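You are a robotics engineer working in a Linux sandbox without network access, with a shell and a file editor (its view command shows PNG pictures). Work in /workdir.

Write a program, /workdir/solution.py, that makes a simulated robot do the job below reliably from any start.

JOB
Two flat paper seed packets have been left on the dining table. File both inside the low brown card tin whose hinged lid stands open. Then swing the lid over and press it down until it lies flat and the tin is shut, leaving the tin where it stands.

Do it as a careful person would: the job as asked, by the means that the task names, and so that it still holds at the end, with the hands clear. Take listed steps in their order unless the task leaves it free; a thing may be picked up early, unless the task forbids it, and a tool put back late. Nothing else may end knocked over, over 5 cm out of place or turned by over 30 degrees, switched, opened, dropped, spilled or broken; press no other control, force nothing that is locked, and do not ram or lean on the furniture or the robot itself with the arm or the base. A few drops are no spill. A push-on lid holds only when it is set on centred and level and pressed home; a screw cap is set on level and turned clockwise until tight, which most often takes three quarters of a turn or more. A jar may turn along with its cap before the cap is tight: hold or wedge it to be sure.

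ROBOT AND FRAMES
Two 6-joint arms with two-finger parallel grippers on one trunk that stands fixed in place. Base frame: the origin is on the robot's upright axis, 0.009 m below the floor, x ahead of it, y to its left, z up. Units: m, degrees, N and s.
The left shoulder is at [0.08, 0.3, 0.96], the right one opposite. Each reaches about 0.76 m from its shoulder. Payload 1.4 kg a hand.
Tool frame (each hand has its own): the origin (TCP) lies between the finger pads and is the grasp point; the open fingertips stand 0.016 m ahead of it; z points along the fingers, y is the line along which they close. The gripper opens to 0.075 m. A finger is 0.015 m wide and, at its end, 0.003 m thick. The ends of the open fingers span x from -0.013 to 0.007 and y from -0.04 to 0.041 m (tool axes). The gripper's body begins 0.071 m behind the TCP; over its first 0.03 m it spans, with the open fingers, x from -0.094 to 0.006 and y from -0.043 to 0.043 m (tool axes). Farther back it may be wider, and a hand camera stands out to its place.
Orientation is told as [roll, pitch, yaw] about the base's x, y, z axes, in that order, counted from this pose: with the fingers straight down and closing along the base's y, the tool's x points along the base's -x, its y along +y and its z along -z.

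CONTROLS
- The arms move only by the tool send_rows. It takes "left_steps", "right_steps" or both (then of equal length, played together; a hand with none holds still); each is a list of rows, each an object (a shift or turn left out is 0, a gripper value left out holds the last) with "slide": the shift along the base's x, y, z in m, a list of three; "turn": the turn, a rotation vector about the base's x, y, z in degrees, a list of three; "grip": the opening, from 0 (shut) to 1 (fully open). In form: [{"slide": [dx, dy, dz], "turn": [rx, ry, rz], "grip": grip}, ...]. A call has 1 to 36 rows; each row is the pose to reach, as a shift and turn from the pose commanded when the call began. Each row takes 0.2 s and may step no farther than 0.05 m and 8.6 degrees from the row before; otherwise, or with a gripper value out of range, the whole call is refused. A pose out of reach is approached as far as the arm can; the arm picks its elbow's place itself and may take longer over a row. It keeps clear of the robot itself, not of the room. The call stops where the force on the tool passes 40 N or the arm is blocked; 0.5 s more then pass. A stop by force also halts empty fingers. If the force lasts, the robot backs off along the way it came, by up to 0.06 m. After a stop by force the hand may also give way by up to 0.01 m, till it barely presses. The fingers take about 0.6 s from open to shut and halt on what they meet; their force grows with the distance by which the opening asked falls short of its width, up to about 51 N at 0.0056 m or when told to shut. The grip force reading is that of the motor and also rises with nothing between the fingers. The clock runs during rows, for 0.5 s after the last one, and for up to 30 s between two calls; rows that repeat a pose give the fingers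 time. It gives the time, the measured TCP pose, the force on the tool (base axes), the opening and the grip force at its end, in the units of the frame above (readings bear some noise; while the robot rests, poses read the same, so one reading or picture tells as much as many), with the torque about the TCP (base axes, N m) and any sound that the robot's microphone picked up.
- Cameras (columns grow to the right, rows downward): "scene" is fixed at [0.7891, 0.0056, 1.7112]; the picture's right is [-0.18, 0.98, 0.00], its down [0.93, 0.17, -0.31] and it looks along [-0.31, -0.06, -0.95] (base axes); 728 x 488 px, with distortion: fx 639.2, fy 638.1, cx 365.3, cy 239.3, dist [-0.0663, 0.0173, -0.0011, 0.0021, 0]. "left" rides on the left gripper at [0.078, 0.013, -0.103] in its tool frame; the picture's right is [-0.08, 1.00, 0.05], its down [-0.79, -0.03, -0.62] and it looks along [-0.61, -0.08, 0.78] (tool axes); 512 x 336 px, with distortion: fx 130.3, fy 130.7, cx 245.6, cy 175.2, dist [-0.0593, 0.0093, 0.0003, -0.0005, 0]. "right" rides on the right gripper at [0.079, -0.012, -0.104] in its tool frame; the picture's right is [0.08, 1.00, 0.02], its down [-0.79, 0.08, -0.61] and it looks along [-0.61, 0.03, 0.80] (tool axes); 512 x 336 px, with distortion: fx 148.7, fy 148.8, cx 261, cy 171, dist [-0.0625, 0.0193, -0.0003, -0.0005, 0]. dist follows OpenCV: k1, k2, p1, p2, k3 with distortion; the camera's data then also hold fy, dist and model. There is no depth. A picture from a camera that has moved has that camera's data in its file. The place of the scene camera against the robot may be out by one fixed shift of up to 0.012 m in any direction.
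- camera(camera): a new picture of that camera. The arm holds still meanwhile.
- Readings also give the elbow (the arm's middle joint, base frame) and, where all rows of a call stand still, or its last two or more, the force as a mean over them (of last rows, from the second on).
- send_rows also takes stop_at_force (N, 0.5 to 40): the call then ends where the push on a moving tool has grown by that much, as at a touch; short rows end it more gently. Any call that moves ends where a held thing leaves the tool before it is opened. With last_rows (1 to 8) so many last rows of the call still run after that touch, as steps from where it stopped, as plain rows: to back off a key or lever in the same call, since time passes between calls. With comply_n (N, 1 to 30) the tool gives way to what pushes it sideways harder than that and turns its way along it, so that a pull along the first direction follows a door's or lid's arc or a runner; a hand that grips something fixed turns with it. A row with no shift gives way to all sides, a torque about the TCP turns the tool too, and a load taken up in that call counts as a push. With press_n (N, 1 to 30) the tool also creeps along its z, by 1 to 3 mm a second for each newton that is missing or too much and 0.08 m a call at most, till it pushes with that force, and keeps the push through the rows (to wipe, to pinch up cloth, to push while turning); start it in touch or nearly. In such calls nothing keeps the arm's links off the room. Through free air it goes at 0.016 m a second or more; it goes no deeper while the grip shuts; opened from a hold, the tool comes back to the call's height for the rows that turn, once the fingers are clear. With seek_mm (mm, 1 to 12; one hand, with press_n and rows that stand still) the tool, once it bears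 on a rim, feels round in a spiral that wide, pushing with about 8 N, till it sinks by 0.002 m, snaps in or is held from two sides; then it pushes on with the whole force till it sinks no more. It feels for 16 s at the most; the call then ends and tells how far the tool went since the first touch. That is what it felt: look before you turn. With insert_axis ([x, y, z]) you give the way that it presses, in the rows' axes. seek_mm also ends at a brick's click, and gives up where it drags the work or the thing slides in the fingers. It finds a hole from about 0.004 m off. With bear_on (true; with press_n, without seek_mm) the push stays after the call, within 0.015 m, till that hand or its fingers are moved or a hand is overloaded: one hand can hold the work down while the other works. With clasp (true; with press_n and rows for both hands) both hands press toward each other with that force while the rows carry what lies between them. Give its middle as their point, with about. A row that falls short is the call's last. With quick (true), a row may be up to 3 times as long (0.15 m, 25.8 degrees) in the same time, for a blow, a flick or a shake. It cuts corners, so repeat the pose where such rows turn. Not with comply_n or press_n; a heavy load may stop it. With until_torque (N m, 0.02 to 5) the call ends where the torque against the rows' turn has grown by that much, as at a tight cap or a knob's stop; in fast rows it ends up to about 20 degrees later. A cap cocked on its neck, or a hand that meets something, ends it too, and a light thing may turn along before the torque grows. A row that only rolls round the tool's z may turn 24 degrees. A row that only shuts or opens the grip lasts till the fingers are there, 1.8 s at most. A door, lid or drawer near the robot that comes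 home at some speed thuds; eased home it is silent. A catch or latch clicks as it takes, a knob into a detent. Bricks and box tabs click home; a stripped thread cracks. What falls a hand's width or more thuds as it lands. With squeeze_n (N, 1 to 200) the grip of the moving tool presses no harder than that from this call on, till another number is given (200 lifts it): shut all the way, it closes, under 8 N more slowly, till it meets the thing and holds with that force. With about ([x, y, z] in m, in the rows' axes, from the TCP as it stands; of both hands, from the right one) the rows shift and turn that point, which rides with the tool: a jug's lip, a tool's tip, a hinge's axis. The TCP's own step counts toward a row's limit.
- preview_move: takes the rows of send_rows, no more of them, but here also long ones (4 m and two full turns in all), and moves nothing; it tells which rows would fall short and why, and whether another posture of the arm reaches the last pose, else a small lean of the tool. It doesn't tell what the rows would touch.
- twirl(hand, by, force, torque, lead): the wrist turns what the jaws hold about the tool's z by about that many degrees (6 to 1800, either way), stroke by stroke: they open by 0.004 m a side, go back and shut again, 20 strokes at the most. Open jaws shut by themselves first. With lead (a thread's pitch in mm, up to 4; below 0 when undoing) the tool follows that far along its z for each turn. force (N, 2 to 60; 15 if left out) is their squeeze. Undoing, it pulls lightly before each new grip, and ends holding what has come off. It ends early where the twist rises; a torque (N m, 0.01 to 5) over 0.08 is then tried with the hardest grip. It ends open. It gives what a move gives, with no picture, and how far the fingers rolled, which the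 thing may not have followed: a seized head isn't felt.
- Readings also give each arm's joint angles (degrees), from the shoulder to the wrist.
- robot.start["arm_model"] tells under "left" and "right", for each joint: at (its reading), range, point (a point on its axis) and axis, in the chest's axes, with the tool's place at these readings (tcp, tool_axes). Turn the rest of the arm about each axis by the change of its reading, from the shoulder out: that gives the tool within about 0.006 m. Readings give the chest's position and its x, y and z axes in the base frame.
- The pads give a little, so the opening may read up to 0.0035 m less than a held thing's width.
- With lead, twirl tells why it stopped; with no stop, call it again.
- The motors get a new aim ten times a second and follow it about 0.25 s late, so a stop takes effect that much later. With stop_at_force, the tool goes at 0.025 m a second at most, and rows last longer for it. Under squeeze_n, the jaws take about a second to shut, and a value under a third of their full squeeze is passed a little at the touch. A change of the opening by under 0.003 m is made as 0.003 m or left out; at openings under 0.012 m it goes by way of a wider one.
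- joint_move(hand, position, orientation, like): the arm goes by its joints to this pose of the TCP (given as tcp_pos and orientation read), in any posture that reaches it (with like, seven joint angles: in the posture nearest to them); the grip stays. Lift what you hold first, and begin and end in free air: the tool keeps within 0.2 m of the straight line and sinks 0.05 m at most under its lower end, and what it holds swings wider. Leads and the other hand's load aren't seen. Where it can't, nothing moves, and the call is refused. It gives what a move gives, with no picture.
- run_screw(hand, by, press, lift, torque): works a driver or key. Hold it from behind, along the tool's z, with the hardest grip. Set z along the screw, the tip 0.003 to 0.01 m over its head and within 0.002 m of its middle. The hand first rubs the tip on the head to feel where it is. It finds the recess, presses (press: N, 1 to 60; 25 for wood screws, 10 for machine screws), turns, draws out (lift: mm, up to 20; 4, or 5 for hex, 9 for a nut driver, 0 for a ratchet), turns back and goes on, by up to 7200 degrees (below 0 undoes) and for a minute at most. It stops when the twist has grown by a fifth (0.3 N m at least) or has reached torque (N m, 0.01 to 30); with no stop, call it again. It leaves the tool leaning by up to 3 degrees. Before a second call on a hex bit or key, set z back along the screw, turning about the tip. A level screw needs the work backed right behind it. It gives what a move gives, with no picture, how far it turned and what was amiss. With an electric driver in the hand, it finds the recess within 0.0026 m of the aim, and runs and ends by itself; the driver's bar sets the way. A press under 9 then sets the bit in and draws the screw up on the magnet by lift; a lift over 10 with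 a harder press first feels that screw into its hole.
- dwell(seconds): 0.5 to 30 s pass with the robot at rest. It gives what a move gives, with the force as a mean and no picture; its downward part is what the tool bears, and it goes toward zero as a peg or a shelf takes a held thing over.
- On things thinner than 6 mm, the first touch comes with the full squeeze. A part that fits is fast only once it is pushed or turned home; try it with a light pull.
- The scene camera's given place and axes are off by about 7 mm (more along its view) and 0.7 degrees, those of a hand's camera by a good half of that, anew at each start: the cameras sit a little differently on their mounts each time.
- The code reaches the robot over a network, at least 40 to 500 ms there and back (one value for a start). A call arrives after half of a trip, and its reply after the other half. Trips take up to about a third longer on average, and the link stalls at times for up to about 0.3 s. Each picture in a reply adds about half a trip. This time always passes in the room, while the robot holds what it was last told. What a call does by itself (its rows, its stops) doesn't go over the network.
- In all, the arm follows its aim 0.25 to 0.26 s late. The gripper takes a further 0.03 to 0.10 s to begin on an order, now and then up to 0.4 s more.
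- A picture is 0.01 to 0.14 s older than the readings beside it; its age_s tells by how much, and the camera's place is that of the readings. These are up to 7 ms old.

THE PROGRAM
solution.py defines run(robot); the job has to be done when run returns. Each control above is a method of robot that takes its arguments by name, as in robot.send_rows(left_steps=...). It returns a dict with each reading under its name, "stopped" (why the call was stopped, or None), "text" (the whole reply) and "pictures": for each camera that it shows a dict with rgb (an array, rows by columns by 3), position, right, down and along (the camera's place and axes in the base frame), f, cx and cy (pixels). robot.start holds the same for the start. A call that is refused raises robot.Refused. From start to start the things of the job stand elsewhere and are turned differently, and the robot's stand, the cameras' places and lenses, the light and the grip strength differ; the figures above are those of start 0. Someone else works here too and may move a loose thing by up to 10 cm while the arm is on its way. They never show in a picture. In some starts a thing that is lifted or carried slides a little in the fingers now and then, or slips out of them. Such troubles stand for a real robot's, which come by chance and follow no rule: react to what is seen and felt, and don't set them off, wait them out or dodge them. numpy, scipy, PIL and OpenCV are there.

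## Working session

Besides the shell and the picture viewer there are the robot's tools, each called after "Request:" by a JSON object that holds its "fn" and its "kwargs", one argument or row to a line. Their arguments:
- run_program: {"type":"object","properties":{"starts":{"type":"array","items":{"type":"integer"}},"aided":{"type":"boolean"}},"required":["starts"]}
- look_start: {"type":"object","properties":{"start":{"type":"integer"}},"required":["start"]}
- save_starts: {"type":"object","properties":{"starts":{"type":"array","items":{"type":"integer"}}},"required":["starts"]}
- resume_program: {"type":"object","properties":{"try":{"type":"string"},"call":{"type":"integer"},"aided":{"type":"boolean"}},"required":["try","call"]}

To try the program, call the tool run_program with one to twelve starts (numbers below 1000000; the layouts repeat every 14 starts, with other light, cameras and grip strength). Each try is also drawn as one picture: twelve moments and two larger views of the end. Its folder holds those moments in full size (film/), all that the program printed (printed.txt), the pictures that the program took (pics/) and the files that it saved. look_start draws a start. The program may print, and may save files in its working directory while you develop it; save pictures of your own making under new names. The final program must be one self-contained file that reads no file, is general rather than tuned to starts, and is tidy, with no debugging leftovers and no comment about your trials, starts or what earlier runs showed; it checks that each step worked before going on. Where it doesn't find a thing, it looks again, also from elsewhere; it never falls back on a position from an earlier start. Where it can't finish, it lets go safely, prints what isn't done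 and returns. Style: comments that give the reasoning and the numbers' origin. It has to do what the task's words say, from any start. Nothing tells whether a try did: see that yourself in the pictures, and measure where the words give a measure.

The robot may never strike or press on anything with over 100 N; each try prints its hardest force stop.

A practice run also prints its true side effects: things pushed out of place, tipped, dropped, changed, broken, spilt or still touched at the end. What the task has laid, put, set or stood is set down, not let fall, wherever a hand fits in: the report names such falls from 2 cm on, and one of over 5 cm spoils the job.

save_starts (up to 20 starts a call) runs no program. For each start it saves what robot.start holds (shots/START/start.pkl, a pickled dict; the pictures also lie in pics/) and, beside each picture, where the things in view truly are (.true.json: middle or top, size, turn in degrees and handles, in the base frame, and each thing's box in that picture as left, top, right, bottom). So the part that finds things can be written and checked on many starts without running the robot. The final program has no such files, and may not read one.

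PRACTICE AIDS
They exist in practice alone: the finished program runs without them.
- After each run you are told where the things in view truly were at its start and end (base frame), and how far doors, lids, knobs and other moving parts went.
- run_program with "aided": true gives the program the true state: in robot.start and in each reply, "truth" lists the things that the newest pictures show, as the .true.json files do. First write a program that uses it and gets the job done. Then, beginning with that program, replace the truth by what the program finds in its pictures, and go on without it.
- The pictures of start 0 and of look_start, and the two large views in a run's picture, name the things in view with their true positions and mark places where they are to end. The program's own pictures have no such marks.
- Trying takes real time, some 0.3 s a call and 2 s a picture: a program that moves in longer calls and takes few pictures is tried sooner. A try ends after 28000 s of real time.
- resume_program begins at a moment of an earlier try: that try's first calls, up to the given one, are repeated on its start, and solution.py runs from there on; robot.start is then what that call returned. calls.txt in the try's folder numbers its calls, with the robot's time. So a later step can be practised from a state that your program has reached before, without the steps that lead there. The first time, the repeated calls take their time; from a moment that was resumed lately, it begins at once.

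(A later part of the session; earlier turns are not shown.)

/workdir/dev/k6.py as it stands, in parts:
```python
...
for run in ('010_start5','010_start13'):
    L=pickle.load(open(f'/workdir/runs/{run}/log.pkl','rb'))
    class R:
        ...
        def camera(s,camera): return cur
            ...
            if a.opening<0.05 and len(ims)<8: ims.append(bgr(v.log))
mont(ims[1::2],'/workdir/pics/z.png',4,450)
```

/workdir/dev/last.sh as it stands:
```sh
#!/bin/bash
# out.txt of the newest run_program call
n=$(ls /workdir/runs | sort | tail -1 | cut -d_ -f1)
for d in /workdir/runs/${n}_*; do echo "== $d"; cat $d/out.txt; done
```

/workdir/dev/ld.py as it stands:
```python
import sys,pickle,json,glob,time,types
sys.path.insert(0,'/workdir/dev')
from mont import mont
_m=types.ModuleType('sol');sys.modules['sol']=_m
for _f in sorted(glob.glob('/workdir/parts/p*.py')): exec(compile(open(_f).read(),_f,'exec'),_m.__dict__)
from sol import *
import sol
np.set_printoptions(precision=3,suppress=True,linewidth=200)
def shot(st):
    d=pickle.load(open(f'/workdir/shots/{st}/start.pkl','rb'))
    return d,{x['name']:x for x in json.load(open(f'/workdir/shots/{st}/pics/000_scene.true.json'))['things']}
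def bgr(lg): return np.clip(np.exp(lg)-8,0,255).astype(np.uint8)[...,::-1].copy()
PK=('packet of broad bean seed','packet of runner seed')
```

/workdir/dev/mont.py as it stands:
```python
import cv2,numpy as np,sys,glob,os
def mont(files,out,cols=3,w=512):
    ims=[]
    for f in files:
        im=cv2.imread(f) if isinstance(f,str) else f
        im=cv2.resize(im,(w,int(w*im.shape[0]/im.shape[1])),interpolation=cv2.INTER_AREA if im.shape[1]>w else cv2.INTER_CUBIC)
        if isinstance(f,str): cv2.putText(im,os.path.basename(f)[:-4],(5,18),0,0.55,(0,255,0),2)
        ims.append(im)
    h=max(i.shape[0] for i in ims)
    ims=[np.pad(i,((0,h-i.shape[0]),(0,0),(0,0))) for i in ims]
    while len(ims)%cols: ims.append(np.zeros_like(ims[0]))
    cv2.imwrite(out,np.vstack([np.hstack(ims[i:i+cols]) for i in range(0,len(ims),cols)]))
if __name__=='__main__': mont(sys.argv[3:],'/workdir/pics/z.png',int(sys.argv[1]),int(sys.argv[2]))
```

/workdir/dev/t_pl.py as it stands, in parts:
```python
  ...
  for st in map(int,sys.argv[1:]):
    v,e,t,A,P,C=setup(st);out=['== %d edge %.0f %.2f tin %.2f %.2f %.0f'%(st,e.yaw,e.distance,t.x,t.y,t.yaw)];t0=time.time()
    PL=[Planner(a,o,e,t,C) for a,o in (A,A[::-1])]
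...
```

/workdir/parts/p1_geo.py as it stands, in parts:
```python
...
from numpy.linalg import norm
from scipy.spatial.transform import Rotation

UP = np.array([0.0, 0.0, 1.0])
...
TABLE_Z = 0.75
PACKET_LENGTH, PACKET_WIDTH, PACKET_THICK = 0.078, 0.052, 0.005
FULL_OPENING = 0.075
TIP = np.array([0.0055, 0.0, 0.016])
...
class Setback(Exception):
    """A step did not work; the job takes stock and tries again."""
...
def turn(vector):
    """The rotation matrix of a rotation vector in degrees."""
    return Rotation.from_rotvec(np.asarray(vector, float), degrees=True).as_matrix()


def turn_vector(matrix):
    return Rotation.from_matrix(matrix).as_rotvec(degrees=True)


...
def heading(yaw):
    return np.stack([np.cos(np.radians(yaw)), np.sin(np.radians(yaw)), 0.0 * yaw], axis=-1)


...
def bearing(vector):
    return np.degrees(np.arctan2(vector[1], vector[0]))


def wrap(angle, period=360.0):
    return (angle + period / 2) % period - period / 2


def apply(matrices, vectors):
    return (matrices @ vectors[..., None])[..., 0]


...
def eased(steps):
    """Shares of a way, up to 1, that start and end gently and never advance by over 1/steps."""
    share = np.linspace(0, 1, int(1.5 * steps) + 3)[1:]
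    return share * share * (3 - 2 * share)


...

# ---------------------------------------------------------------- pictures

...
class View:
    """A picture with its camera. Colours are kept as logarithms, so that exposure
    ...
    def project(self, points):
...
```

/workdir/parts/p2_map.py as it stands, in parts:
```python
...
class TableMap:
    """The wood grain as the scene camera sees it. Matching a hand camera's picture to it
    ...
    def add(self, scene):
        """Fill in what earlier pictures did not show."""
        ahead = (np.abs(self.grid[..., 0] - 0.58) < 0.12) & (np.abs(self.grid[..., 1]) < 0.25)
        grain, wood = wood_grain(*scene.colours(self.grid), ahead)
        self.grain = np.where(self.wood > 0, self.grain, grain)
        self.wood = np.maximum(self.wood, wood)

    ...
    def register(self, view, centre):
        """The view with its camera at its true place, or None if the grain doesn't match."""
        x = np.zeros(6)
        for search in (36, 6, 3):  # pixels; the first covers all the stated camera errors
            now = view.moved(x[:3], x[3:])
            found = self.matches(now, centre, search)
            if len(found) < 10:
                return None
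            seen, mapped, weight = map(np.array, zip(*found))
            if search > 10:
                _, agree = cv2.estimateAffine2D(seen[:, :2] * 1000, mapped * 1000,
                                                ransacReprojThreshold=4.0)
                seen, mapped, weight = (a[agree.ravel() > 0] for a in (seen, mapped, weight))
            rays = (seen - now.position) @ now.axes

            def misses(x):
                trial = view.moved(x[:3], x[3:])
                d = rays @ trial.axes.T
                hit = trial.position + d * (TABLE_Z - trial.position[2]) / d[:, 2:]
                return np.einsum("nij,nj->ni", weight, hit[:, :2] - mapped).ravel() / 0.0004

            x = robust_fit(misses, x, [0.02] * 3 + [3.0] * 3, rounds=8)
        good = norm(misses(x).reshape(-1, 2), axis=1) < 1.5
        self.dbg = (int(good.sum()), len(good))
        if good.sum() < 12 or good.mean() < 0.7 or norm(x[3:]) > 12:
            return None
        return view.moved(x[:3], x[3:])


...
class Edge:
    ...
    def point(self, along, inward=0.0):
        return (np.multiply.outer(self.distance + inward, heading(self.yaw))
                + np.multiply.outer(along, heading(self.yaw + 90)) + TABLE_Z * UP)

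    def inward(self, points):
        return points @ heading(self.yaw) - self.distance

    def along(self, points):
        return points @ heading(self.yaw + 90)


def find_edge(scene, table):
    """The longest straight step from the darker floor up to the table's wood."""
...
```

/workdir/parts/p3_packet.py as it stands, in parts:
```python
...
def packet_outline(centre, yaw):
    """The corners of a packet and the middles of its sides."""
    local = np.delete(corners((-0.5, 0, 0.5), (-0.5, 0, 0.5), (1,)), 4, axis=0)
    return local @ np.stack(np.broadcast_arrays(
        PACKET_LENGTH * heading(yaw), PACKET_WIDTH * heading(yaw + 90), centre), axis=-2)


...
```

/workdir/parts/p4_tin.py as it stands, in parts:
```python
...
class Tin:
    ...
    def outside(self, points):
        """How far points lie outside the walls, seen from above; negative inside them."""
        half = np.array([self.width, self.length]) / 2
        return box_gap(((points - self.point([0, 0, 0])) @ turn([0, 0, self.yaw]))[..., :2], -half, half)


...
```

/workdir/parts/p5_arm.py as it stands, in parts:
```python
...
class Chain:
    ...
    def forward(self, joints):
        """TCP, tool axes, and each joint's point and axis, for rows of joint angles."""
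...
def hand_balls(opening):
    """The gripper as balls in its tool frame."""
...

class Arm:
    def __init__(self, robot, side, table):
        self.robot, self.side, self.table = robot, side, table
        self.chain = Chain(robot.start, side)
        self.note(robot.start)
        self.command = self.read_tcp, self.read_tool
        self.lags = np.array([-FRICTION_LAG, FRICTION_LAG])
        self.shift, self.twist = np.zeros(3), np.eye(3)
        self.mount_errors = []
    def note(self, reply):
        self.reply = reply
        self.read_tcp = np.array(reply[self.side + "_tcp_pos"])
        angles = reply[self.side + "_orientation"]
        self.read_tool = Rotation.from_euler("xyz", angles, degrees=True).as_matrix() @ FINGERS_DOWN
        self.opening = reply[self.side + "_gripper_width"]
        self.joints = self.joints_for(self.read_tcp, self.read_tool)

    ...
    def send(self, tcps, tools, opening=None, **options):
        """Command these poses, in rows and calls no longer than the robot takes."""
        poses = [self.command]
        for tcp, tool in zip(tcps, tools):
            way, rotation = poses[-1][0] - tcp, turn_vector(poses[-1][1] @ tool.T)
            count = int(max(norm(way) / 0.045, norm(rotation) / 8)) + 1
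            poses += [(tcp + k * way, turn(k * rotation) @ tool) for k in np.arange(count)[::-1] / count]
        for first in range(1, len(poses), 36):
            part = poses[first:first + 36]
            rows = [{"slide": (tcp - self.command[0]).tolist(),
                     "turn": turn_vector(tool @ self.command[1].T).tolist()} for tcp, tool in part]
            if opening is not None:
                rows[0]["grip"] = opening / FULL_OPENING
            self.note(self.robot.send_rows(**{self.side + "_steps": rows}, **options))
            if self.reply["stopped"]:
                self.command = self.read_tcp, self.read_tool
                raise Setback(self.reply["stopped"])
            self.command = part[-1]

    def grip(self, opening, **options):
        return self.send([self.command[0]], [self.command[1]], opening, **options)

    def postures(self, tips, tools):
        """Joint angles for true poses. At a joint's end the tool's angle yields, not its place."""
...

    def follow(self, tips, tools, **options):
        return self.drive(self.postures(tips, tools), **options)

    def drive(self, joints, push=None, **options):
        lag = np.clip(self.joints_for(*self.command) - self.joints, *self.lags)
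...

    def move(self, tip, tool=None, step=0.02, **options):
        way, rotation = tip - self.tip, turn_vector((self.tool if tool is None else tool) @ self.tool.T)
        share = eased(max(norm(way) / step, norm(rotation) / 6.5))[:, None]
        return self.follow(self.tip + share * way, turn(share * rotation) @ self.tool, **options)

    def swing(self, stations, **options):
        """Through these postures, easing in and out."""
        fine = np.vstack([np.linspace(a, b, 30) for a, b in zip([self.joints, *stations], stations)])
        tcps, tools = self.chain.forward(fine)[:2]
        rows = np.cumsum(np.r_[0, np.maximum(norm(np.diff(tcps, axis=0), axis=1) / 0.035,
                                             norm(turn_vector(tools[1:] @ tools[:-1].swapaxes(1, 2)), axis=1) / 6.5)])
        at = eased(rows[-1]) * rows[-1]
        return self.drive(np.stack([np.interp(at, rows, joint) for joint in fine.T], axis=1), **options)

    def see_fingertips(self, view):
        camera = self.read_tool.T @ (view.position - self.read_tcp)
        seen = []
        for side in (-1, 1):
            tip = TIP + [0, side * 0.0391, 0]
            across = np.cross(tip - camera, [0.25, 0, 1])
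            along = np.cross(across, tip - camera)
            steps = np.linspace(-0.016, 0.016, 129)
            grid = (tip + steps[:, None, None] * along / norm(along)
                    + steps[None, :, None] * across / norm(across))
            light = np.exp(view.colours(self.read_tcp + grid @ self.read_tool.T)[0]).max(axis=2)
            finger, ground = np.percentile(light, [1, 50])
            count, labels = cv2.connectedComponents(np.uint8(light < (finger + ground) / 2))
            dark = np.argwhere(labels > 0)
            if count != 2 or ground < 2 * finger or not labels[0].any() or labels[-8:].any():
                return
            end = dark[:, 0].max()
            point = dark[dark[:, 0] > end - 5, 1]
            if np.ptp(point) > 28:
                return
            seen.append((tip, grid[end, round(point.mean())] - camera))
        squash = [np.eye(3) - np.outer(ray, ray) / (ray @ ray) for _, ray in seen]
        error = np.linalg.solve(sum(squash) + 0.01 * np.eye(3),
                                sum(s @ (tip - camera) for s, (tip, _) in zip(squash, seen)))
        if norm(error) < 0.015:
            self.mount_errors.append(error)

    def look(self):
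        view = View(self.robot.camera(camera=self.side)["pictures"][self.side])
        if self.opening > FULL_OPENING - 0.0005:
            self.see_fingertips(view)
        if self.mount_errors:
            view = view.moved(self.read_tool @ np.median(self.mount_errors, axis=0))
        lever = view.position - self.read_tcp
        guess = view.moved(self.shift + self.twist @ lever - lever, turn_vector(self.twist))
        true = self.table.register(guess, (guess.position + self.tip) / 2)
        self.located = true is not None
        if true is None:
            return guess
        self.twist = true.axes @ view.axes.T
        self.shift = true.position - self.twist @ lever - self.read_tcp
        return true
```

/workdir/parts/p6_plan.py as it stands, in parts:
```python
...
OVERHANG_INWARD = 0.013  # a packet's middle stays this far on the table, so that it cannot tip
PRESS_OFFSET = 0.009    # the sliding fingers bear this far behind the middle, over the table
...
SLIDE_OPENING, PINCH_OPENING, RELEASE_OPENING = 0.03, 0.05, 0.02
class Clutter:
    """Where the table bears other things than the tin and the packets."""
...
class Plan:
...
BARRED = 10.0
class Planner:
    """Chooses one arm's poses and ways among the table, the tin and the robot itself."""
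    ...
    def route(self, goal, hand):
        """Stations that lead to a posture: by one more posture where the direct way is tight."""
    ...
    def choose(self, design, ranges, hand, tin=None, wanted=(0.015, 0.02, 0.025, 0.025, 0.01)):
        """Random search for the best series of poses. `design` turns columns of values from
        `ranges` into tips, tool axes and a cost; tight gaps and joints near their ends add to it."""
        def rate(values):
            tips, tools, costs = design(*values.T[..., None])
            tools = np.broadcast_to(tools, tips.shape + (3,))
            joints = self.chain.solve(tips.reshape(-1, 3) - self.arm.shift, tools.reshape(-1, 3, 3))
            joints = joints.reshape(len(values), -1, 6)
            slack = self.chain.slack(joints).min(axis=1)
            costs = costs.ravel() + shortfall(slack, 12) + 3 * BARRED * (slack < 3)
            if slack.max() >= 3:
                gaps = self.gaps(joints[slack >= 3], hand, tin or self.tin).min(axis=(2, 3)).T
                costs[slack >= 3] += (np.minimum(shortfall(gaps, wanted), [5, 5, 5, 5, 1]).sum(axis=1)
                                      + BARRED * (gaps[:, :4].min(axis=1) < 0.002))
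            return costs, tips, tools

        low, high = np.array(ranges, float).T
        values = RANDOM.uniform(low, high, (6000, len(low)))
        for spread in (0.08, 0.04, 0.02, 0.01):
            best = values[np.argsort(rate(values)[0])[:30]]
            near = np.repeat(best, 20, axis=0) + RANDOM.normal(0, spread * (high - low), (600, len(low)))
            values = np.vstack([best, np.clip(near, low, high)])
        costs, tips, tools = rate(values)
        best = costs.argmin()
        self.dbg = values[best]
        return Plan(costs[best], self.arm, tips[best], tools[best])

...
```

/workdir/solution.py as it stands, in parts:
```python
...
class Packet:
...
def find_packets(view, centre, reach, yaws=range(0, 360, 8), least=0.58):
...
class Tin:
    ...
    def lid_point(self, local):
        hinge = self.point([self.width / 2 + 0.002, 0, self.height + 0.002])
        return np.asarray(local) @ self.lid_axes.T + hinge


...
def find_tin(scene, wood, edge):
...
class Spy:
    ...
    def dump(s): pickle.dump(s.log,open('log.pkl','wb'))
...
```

```bash
cd /workdir && cat > parts/p7_job.py <<'E'


# ---------------------------------------------------------------- the job

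PACKETS = 2
PARKED = np.array([0.0, 5.0, 88.0, 84.0, 90.0, 0.0])  # drawn up and back, out of the picture


class Job:
    def __init__(self, robot):
        self.robot = robot
        self.table = TableMap(View(robot.start["pictures"]["scene"]))
        self.arms = [Arm(robot, side, self.table) for side in ("left", "right")]
        self.edge = self.tin = self.clutter = None
        self.filed = []

    def scene(self):
        return View(self.robot.camera(camera="scene")["pictures"]["scene"])

    def planner(self, arm):
        other, = (a for a in self.arms if a is not arm)
        return Planner(arm, other, self.edge, self.tin, self.clutter)

    def plan(self, step, *details, arms=None):
        best = min((step(self.planner(arm), *details) for arm in arms or self.arms), key=lambda p: p.cost)
        say(step.__name__, best.arm.side, "cost %.2f" % best.cost, best.dbg)  #D
        if best.cost >= BARRED:
            raise Setback(f"no arm has a clear pose for the step '{step.__name__}'")
        return best

    def approach(self, plan, load=np.zeros((0, 4))):
        """Go to a plan's first pose and return the hand camera's view from there."""
        arm = plan.arm
        goal = arm.postures(plan.tips[:1], plan.tools[:1])[0]
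        arm.swing(self.planner(arm).route(goal, np.vstack([hand_balls(arm.opening), load])))
        return arm.look()

    def park(self, arm):
        if np.abs(arm.joints - PARKED).max() > 5:
            arm.swing(self.planner(arm).route(PARKED, hand_balls(arm.opening)) if self.clutter else [PARKED])
        if arm.opening < FULL_OPENING - 0.002:
            arm.grip(FULL_OPENING)

    def survey(self):
        """Take stock with the arms out of the way; returns the packets seen outside the tin."""
        for arm in self.arms:
            self.park(arm)
        scene = self.scene()
        self.table.add(scene)
        self.edge = self.edge or find_edge(scene, self.table)
        score, self.tin = find_tin(scene, self.table.colour, self.edge)
        packets = [p for p in find_packets(scene, [0.5, 0, TABLE_Z + PACKET_THICK], 0.45)
                   if self.edge.inward(p.centre) > 0 and self.tin.outside(p.centre) > 0]
        self.clutter = Clutter(scene, self.table.colour, self.edge, packets, self.arms)
        say("survey", self.edge, "tin %.2f" % score, self.tin, packets)  #D
        return packets

    def track(self, view, packet, reach=0.012):
        """The packet as seen now. Fingers may hide half of it, so a weak match will do."""
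        found = find_packets(view, packet.centre, reach, packet.yaw + np.arange(-24, 25, 8), 0.3)
        say("  track", found[:1], [self.edge.inward(p.centre) for p in found[:1]])  #D
        if not found:
            raise Setback("the packet is no longer where it was")
        return found[0]

    def slide(self, packet, along):
        """Slide a packet under two fingertips until one end juts over the table's edge."""
        plan = self.plan(Planner.slide, packet, along)
        arm, tips, tools = plan.arm, plan.tips, plan.tools
        self.track(self.approach(plan), packet)
        for height, opening in ((0.025, FULL_OPENING), (0.008, SLIDE_OPENING)):
            arm.move(tips[1] + height * UP, tools[1], opening=opening)
            self.track(arm.look(), packet)
        goal = self.edge.point(along, OVERHANG_INWARD) + PACKET_THICK * UP
        push, sink = -1.5 * UP, -0.001 * UP
        try:
            arm.move(tips[1] + sink, tools[1], step=0.003, push=push)
            arm.move(tips[2:-1] + sink, tools[2:-1], step=0.008, push=push)
            packet = Packet(tips[-2] - PRESS_OFFSET * heading(self.edge.yaw),
                            packet.yaw + bearing(tools[-1][:, 1]) - bearing(tools[1][:, 1]), 0)
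            for _ in range(4):
                packet = self.track(arm.look(), packet, 0.02)
                state("sliding", arm)  #D
                if self.edge.inward(packet.centre) < OVERHANG_INWARD + 0.003:
                    break
                square = wrap(self.edge.yaw - packet.yaw, 180)
                tip = goal + turn([0, 0, square]) @ (arm.tip - packet.centre) * [1, 1, 0] + sink
                spun = bearing(arm.tool[:, 1]) + square - bearing(tools[-1][:, 1])
                arm.move(tip, turn([0, 0, spun]) @ tools[-1], step=0.005, push=push)
                packet = Packet(goal, packet.yaw + square, 0)
            arm.move(arm.tip, push=push)  # a strained arm would flick the packet as it lifts
        finally:
            arm.move(arm.tip + 0.05 * UP, step=0.008)
        arm.grip(FULL_OPENING)
        packet = self.track(arm.look(), packet)
        self.park(arm)
        return packet

    def pick(self, packet):
        """Bring a packet to the edge and take it by its faces; returns the arm and the
        packet's outline in its tool frame."""
        edge = self.edge
        plan = self.plan(Planner.pinch, packet, (edge.ends[0] + 0.04, edge.ends[1] - 0.04))
        arm, tool = plan.arm, plan.tools[0]
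        packet = self.slide(packet, edge.along(plan.tips[3]))
        if edge.inward(packet.centre) > OVERHANG_INWARD + 0.007:
            raise Setback("too little of the packet juts over the edge")
        packet = self.track(self.approach(plan), packet)
        state("hover", arm)  #D
        tips = plan.tips + (edge.along(packet.centre) - edge.along(plan.tips[3])) * heading(edge.yaw + 90)
        arm.move(tips[1], tool, opening=PINCH_OPENING)
        self.track(arm.look(), packet)
        state("over", arm)  #D
        arm.move(tips[2], tool, step=0.01)
        self.track(self.scene(), packet)
        arm.move(tips[3], tool, step=0.008)
        state("round", arm, 1)  #D
        arm.grip(0, squeeze_n=8)
        state("gripped", arm, 1)  #D
        level = Rotation.align_vectors(tool[:, 1] * np.sign(tool[2, 1]), UP)[0]
        outline = level.apply((packet_outline(packet.centre, packet.yaw) - arm.tip) * [1, 1, 0]) @ tool + TIP
        arm.move(tips[4], tool, step=0.008)
        arm.move(tips[0], tool)
        state("lifted", arm, 1, outline)  #D
        return arm, outline

    def lay(self, arm, outline):
        plan = self.plan(Planner.lay, outline, 0, arms=[arm])
        tips, tool = plan.tips, plan.tools[0]
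        self.approach(plan, np.column_stack([outline, np.full(len(outline), 0.01)]))
        state("above tin", arm, 1, outline)  #D
        arm.move(tips[1], tool, step=0.01)
        arm.look()
        arm.move(tips[2], tool, step=0.005)
        state("down", arm, 1, outline)  #D
        arm.grip(RELEASE_OPENING, squeeze_n=200)
        state("opened", arm, 1)  #D
        arm.move(tips[3], tool, step=0.005)
        arm.move(tips[4], tool)
        state("out", arm, 1)  #D
        self.filed.append(outline)

    def shut_lid(self):
        plan = self.plan(Planner.swing_lid)
        arm, tips, tools = plan.arm, plan.tips, plan.tools
        arm.grip(0)
        self.approach(plan)
        state("by lid", arm)  #D
        arm.move(tips[1:3], tools[1:3], step=0.01)
        state("behind lid", arm, 1)  #D
        spot = (tips[2] - self.tin.hinge) @ self.tin.lid_axes * [1, 1, 0] + 0.004 * UP
        arc = replace(self.tin, lid=np.linspace(self.tin.lid, 20, 5)).lid_point(spot)
        arm.move(arc, tools[2:], step=0.008)
        arm.move(tips[-1] + 0.03 * UP, tools[-1])
        state("swung", arm, 1)  #D
        self.tin.lid = 20.0
        self.park(arm)
        plan = self.plan(Planner.press_lid)
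        arm, (above, spot), tool = plan.arm, plan.tips, plan.tools[0]
        self.approach(plan)
        arm.move(spot + 0.04 * UP, tool, opening=0)
        arm.look()
        arm.move(spot, tool, step=0.005)
        for force in (4, 8, 12, 16, 21, 26, 32):
            arm.move(spot, tool, push=-force * UP)
            state(f"press {force}", arm, 1)  #D
            if "click" in arm.reply.get("heard", ""):
                break
        arm.move(spot, tool)
        arm.move(above, tool)
        self.park(arm)


def run(robot):
    job = Job(robot)
    watch(job)  #D
    for _ in range(6):
        try:
            packets = job.survey()
            if not packets:
                return job.shut_lid()
            job.lay(*job.pick(packets[0]))
        except Setback as trouble:
            print("Setback:", trouble)
            say("SETBACK", trouble)  #D
E
python - <<'E'
s=open('/workdir/parts/p5_arm.py').read()
i=s.index('    def move(');j=s.index('    def swing(')
s=s[:i]+'''    def move(self, tips, tools=None, step=0.02, **options):
        """The fingertips go straight to a pose, or through several, by at most `step` a row."""
        tips = np.vstack([self.tip, tips])
        tools = np.broadcast_to(self.tool if tools is None else tools, (len(tips) - 1, 3, 3))
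        tools = np.vstack([self.tool[None], tools])
        rows = rows_needed(tips, tools, step)
        at = eased(rows[-1]) * rows[-1]
        self.drive(self.postures(interp1d(rows, tips, axis=0)(at),
                                 Slerp(rows, Rotation.from_matrix(tools))(at).as_matrix()), **options)

    def swing(self, stations):
        """The joints go straight through these postures."""
        fine = np.vstack([np.linspace(a, b, 30) for a, b in zip([self.joints, *stations], stations)])
        rows = rows_needed(*self.chain.forward(fine)[:2], 0.035)
        self.drive(interp1d(rows, fine, axis=0)(eased(rows[-1]) * rows[-1]))

'''+s[s.index('    def see_fingertips('):]
s=s.replace('''    def follow(self, tips, tools, **options):
        return self.drive(self.postures(tips, tools), **options)

''','')
s=s.replace('''class Arm:''','''def rows_needed(places, tools, step):
    """The running count of rows along a way, at `step` and 7 degrees a row."""
    turns = norm(turn_vector(tools[1:] @ tools[:-1].swapaxes(1, 2)), axis=1)
    return np.cumsum([0, *np.maximum(norm(np.diff(places, axis=0), axis=1) / step, turns / 7) + 1e-6])


class Arm:''')
s=s.replace("        self.located = true is not None\n","        self.located = true is not None\n        say('  look', self.side, self.located, self.table.dbg, len(self.mount_errors), None if true is None else (true.position - guess.position) * 1000)  #D\n")
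open('/workdir/parts/p5_arm.py','w').write(s)
s=open('/workdir/parts/p1_geo.py').read()
s=s.replace('from scipy.spatial.transform import Rotation','from scipy.interpolate import interp1d\nfrom scipy.spatial.transform import Rotation, Slerp')
open('/workdir/parts/p1_geo.py','w').write(s)
s=open('/workdir/parts/p2_map.py').read()
s=s.replace('self.dbg = (int(good.sum()), len(good))','self.dbg = (int(good.sum()), len(good))  #D').replace('        x = np.zeros(6)\n','        x = np.zeros(6)\n        self.dbg = None  #D\n')
open('/workdir/parts/p2_map.py','w').write(s)
s=open('/workdir/parts/p6_plan.py').read()
s=s.replace('''        self.dbg = values[best]
''','''        plan = Plan(costs[best], self.arm, tips[best], tools[best]); self.dbg = plan.dbg = values[best]; return plan  #D
''')
open('/workdir/parts/p6_plan.py','w').write(s)
E
cat > dev/hook.py <<'E'


import pickle, builtins, dataclasses
_OUT=open('out.txt','w');_S=_J=None
def _f(x):
    if dataclasses.is_dataclass(x): return type(x).__name__[0]+_f(astuple(x))
    if isinstance(x,(list,tuple,np.ndarray)): return '['+' '.join(map(_f,x))+']'
    if isinstance(x,(float,np.floating)): return '%.3f'%x if abs(x)<1 else '%.1f'%x
    return str(x)
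def say(*a): builtins.print(len(_S.log)-1,*map(_f,a),file=_OUT,flush=True)
def watch(j):
    global _J;_J=j
def _mm(x): return [int(round(v*1000)) for v in x]
def state(tag,a,pic=0,outline=None):
    T=_S.T
    if pic and T: _S.camera(camera=a.side);_S.camera(camera='scene')
    o=a.reply;E=_J.edge;out=[tag,'tip',_mm([E.inward(a.tip),E.along(a.tip),a.tip[2]-TABLE_Z]),'w%.1f'%(a.opening*1000),o[a.side+'_gripper_force'],'F',[round(f) for f in o[a.side+'_force']],o.get('heard','')]
    if T and 'recipes tin' in T:
        z0=T['recipes tin']['foot_top_z'][0]
        if 'lid' in tag or 'press' in tag or 'swung' in tag: out+=['lid',T['recipes tin lid']['now'],T['recipes tin']['centre'],T['recipes tin']['tilt']]
        else:
            P=min((T[n] for n in T if 'packet' in n),key=lambda p:norm(p['centre']-a.read_tcp))
            out+=['rel',_mm((P['centre']-a.read_tcp)@a.read_tool),'z',_mm([P['centre'][2]-z0]+[c[2]-z0 for c in P.get('corners',[])])]
            if outline is not None: out+=['exp',_mm(outline.mean(0)),_mm((a.tip+(outline[[0,2,5,7]]-TIP)@a.tool.T)[:,2]-TABLE_Z)]
    say(*out)
class Spy:
    def __init__(s,r): s.r=r;s.start=r.start;s.Refused=r.Refused;s.log=[('start',{},r.start)];s.T={};s._t(r.start)
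    def _t(s,o):
        for x in o.get('truth',[]): s.T[x['name']]=x
    def __getattr__(s,n):
        def f(**k):
            o=getattr(s.r,n)(**k);s.log.append((n,k,o));s._t(o)
            if o.get('heard'): say('HEARD',o['heard'])
            return o
        return f
_run=run
def run(robot):
    global _S;_S=Spy(robot)
    try: _run(_S)
    finally: pickle.dump(_S.log,open('log.pkl','wb'))
E
cat > dev/build.sh <<'E'
#!/bin/bash
cd /workdir
if [ "$1" = final ]; then cat parts/p*.py | grep -v '#D$' > solution.py; else cat parts/p*.py dev/hook.py $1 > solution.py; fi
python -m py_compile solution.py
E
chmod +x dev/build.sh; sed -i 's/^for _f in sorted/_m.say=_m.state=_m.watch=lambda *a:None\nfor _f in sorted/' dev/ld.py; dev/build.sh; python -c "import scipy;print(scipy.__version__)"
```

```text
1.16.1
```

Request:
{"fn": "run_program", "kwargs": {
  "starts": [13],
  "aided": true
}}

```text
start 13: the program ran to its end; ended at 292 s after 164 calls; force stops 0; side effects: none; picture: runs/013_start13/film.png
truly, at the start (base frame, m): packet of broad bean seed middle [0.403, 0.154, 0.762], turned -130.0 degrees; recipes tin middle [0.579, 0.02, 0.786], turned -14.0 degrees; packet of runner seed middle [0.476, -0.234, 0.762], turned -46.0 degrees; recipes tin lid middle [0.598, 0.096, 0.878], turned to 103.6 degrees (shut 0.0, open 105.0); tea plate middle [0.807, 0.214, 0.775], turned 171.0 degrees; place mat middle [0.807, 0.214, 0.762], turned 171.0 degrees
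truly, at the end (base frame, m): packet of broad bean seed middle [0.375, 0.149, 0.757]; recipes tin middle [0.579, 0.02, 0.786], turned -14.0 degrees; recipes tin lid middle [0.578, 0.016, 0.817], turned to -0.0 degrees (shut 0.0, open 105.0)
truly, parts that move: recipes tin lid turns from 0 (shut) to 105 (open) degrees: 103.6 at the start, -0 to 103.6 on the way, -0 at the end
Setback: the packet is no longer where it was
Setback: the packet is no longer where it was
Setback: the packet is no longer where it was
```

```bash
cd /workdir; dev/last.sh | cut -c1-230
```

```text
== /workdir/runs/013_start13
3 survey E[3.7 0.397 [-0.336 0.320]] tin 0.94 T[0.608 0.036 76.3 0.170 102.6] [P[[0.500 -0.222 0.755] 223 0.810] P[[0.428 0.170 0.755] 140 0.759]]
3 pinch left cost 0.08 [-0.258 -80.6 15.4 2.5 0.581 0.069]
3 slide right cost 0.09 [14.0 90.0 89.9 -0.899 0.166 -0.002 -0.000 -0.032]
5   look right True [127 127] 1 [26.9 7.0 -7.4]
5   track [P[[0.501 -0.222 0.755] 224 0.784]] [0.089]
7   look right True [116 116] 1 [-0.476 1.6 -1.1]
7   track [P[[0.501 -0.222 0.755] 224 0.754]] [0.089]
9   look right True [132 136] 1 [0.230 0.643 1.2]
9   track [P[[0.500 -0.222 0.755] 224 0.651]] [0.089]
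12   look right True [124 124] 1 [-1.4 1.4 -0.506]
12   track [P[[0.461 -0.226 0.755] 186.7 0.570]] [0.049]
12 sliding tip [56 -254 3] w30.2 0.000 F [5 1 0]  lid 103.6 [0.579 0.020 0.786] 0
14   look right True [111 111] 1 [0.057 0.099 -0.301]
14   track [P[[0.431 -0.230 0.755] 178.7 0.544]] [0.019]
14 sliding tip [26 -256 2] w30.2 0.000 F [4 1 -1]  lid 103.6 [0.579 0.020 0.786] 0
16   look right True [105 105] 1 [0.350 -1.7 0.387]
16   track [P[[0.427 -0.233 0.755] 179.7 0.526]] [0.014]
16 sliding tip [20 -260 3] w30.2 0.000 F [-3 -1 1]  lid 103.6 [0.579 0.020 0.786] 0
20   look right True [107 107] 1 [-0.786 0.366 -0.031]
20   track [P[[0.427 -0.234 0.755] 178.7 0.741]] [0.014]
24   look left True [136 136] 1 [27.4 14.4 -11.6]
24   track [P[[0.422 -0.233 0.755] 207.7 0.308]] [0.010]
24 hover tip [92 -243 89] w75.0 0.100 F [0 1 1]  rel [-70 -86 45] z [1 -2 -4 3 3]
26   look left True [27 27] 1 [-0.506 0.408 0.067]
26   track [P[[0.429 -0.233 0.755] 177.7 0.672]] [0.016]
26 over tip [-23 -213 66] w50.0 0.100 F [3 -2 -4]  rel [39 -57 81] z [1 -2 -4 3 3]
28   track [P[[0.427 -0.234 0.755] 179.7 0.728]] [0.014]
31 round tip [-7 -259 7] w50.0 0.100 F [-1 3 3]  rel [32 -12 21] z [1 -2 -4 3 3]
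34 gripped tip [-8 -259 3] w1.9 12.6 F [-1 2 2]  rel [31 -6 20] z [3 9 1 4 4]
38 lifted tip [61 -260 107] w1.9 10.7 F [-2 1 -2]  rel [14 -30 20] z [83 57 112 99 46] exp [22 0 19] [118 105 109 96]
38 lay left cost 0.47 [-2.4 53.8 57.2 0.002 0.012]
40   look left True [104 105] 1 [-3.8 -1.4 7.9]
42 above tin tip [204 -17 126] w1.9 10.7 F [3 -2 1]  rel [22 -18 22] z [104 95 95 110 109] exp [22 0 19] [136 91 145 100]
44   look left True [70 71] 1 [0.445 1.3 -1.3]
47 down tip [207 -14 42] w1.9 11.0 F [0 0 2]  rel [16 -16 17] z [29 33 37 27 21] exp [22 0 19] [53 8 61 16]
50 opened tip [207 -13 41] w19.9 0.100 F [-1 0 2]  rel [5 -32 19] z [21 13 11 56 38]
54 out tip [189 -10 117] w19.9 0.100 F [-1 3 -1]  rel [22 -58 93] z [20 11 10 55 36]
57 survey E[3.7 0.397 [-0.336 0.320]] tin 0.94 T[0.608 0.035 76.4 0.170 102.9] [P[[0.428 0.170 0.755] 140 0.762]]
57 pinch right cost 0.14 [0.150 81.4 19.8 0.291 -0.191 0.066]
57 slide left cost 0.07 [46.7 86.0 84.3 0.006 -0.690 -0.001 -0.004 -0.339]
59   look left True [108 108] 1 [5.4 3.2 1.8]
59   track [P[[0.429 0.170 0.755] 140 0.760]] [0.043]
61   look left True [91 92] 1 [0.390 0.035 -0.761]
61   track [P[[0.429 0.171 0.755] 140 0.753]] [0.042]
63   look left True [110 111] 1 [-0.053 0.172 -0.067]
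63   track [P[[0.429 0.170 0.755] 140 0.581]] [0.043]
66   look left True [85 85] 1 [-0.417 -0.823 -0.184]
66   track [P[[0.436 0.176 0.755] 178.7 0.513]] [0.050]
66 sliding tip [55 148 5] w30.4 0.000 F [-7 3 2]  lid 103.6 [0.579 0.020 0.786] 0
68   look left True [94 94] 1 [0.032 1.4 0.151]
68   track [P[[0.407 0.174 0.755] 182.7 0.488]] [0.020]
68 sliding tip [25 150 6] w30.4 0.100 F [2 -1 1]  lid 103.6 [0.579 0.020 0.786] 0
70   look left True [95 95] 1 [-0.425 -1.8 0.501]
70   track [P[[0.406 0.174 0.755] 183.7 0.491]] [0.020]
70 sliding tip [24 150 6] w30.4 0.000 F [2 -2 2]  lid 103.6 [0.579 0.020 0.786] 0
72   look left True [96 96] 1 [0.572 -0.037 0.154]
72   track [P[[0.405 0.174 0.755] 182.7 0.480]] [0.019]
72 sliding tip [24 150 6] w30.2 0.100 F [-5 2 4]  lid 103.6 [0.579 0.020 0.786] 0
77   look left True [119 119] 1 [-1.4 -0.311 0.026]
77   track [P[[0.405 0.174 0.755] 183.7 0.744]] [0.019]
81   look right True [110 110] 1 [8.9 0.986 -4.2]
81   track [] []
81 SETBACK the packet is no longer where it was
84 survey E[3.7 0.397 [-0.336 0.320]] tin 0.94 T[0.608 0.035 76.3 0.170 102.9] [P[[0.403 0.174 0.755] 186 0.701]]
84 pinch right cost 0.10 [0.148 84.0 17.5 -1.2 -0.788 0.070]
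84 slide left cost 0.06 [51.8 86.9 93.4 -0.201 0.396 0.012 -0.000 0.109]
86   look left True [168 168] 1 [-2.7 -1.2 -1.0]
86   track [P[[0.404 0.174 0.755] 185 0.740]] [0.018]
88   look left True [140 142] 1 [0.003 -0.214 -0.428]
88   track [P[[0.403 0.174 0.755] 185 0.751]] [0.017]
90   look left True [95 95] 1 [0.004 -0.311 0.021]
90   track [P[[0.403 0.174 0.755] 185 0.629]] [0.017]
93   look left True [89 91] 1 [0.761 0.248 -0.063]
93   track [P[[0.411 0.173 0.755] 182.7 0.571]] [0.025]
93 sliding tip [32 148 4] w30.0 0.100 F [-4 0 4]  lid 103.6 [0.579 0.020 0.786] 0
95   look left True [90 91] 1 [-0.281 1.0 -0.104]
95   track [P[[0.406 0.174 0.755] 184.7 0.560]] [0.020]
95 sliding tip [24 149 5] w30.0 0.100 F [4 -1 0]  lid 103.6 [0.579 0.020 0.786] 0
97   look left True [88 89] 1 [0.663 0.170 -0.480]
97   track [P[[0.403 0.174 0.755] 182.7 0.578]] [0.017]
97 sliding tip [22 148 5] w30.0 0.000 F [4 -1 1]  lid 103.6 [0.579 0.020 0.786] 0
99   look left True [88 90] 1 [-0.055 0.123 0.438]
99   track [P[[0.402 0.174 0.755] 181.7 0.580]] [0.016]
99 sliding tip [21 148 5] w30.0 0.100 F [-2 2 4]  lid 103.6 [0.579 0.020 0.786] 0
104   look left True [162 164] 1 [-2.0 -1.9 -0.245]
104   track [P[[0.403 0.171 0.755] 183.7 0.749]] [0.016]
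108   look right True [115 115] 1 [-0.277 0.232 0.346]
108   track [] []
108 SETBACK the packet is no longer where it was
111 survey E[3.7 0.397 [-0.336 0.320]] tin 0.94 T[0.608 0.035 76.4 0.170 103.0] [P[[0.402 0.171 0.755] 184 0.726]]
111 pinch right cost 0.12 [0.137 86.0 18.0 -3.0 -0.022 0.076]
111 slide left cost 0.07 [89.1 90.0 90.7 -0.869 0.937 0.014 0.000 -0.196]
113   look left True [149 150] 1 [2.4 0.692 0.694]
113   track [P[[0.403 0.171 0.755] 184 0.750]] [0.016]
115   look left True [133 135] 1 [-0.007 -0.150 -0.252]
115   track [P[[0.403 0.171 0.755] 185 0.687]] [0.016]
117   look left True [118 118] 1 [0.108 0.145 0.281]
117   track [P[[0.404 0.170 0.755] 184 0.607]] [0.017]
120   look left True [103 103] 1 [0.380 0.188 -0.921]
120   track [P[[0.413 0.163 0.755] 179.7 0.555]] [0.026]
120 sliding tip [35 139 4] w30.0 0.100 F [3 1 0]  lid 103.6 [0.579 0.020 0.786] 0
122   look left True [110 111] 1 [-0.081 0.017 -0.031]
122   track [P[[0.406 0.163 0.755] 183.7 0.539]] [0.020]
122 sliding tip [26 140 4] w30.0 0.000 F [3 1 -1]  lid 103.6 [0.579 0.020 0.786] 0
124   look left True [112 115] 1 [0.499 -0.181 -0.174]
124   track [P[[0.403 0.163 0.755] 185.7 0.522]] [0.016]
124 sliding tip [22 141 4] w30.0 0.000 F [3 0 -2]  lid 103.6 [0.579 0.020 0.786] 0
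126   look left True [106 108] 1 [-0.331 -0.005 0.316]
126   track [P[[0.401 0.163 0.755] 186.7 0.477]] [0.014]
126 sliding tip [20 141 4] w30.0 0.100 F [-1 0 1]  lid 103.6 [0.579 0.020 0.786] 0
130   look left True [142 144] 1 [-1.1 -0.634 0.696]
130   track [P[[0.398 0.164 0.755] 186.7 0.456]] [0.011]
134   look right True [102 102] 1 [-0.020 -0.512 -0.445]
134   track [] []
134 SETBACK the packet is no longer where it was
137 survey E[3.7 0.397 [-0.336 0.320]] tin 0.94 T[0.608 0.035 76.3 0.170 102.9] []
137 swing_lid left cost 0.06 [-57.5 21.9 -78.8 0.099 -0.000 9.2]
140   look left True [55 55] 1 [2.4 -5.1 -0.754]
140 by lid tip [225 133 180] w0.0 41.0 F [-1 -1 1]  lid 103.6 [0.579 0.020 0.786] 0
143 behind lid tip [242 96 147] w0.0 40.4 F [-6 0 2]  lid 103.6 [0.579 0.020 0.786] 0
147 swung tip [206 -27 138] w0.0 40.8 F [-4 0 -2]  lid 3.4 [0.579 0.020 0.786] 0
149 press_lid right cost 0.65 [36.3 59.3 5.2]
151   look right True [69 69] 1 [-4.6 -3.5 4.4]
153   look right True [78 78] 1 [0.516 -0.101 -0.589]
157 press 4 tip [203 -47 64] w0.0 38.8 F [0 2 5]  lid 2.0 [0.579 0.020 0.786] 0
158 HEARD click
160 press 8 tip [201 -45 60] w0.0 39.1 F [2 2 10] click lid -0.000 [0.579 0.020 0.786] 0
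```

```bash
cd /workdir && cat > dev/pics.py <<'E'
from ld import *
# pics.py COLS run:idx,idx ; scene pictures are cropped round the last moved tool
ims=[]
for a in sys.argv[2:]:
    r,idx=a.split(':');L=pickle.load(open(glob.glob(f'/workdir/runs/{r}')[0]+'/log.pkl','rb'))
    for i in map(int,idx.split(',')):
        while L[i][0]!='camera': i-=1
        s=L[i][1]['camera'];v=View(L[i][2]['pictures'][s]);im=bgr(v.log);j=i
        while L[j][0]!='send_rows': j-=1
        if s=='scene':
            side='left' if 'left_steps' in L[j][1] else 'right';p=np.array(L[j][2][side+'_tcp_pos'])
            if p[2]<1: im=cv2.getRectSubPix(im,(192,126),tuple(v.project(p)))
        im=cv2.resize(im,(450,296),interpolation=cv2.INTER_CUBIC);cv2.putText(im,f'{i} {s}',(4,16),0,0.55,(255,0,0),2);ims.append(im)
mont(ims,'/workdir/pics/z.png',int(sys.argv[1]),450)
E
python dev/pics.py 4 013_start13:24,26,30,33,37,41,46,49,53,31,34,38,42,57,81,130
```

```text
(no output)
```

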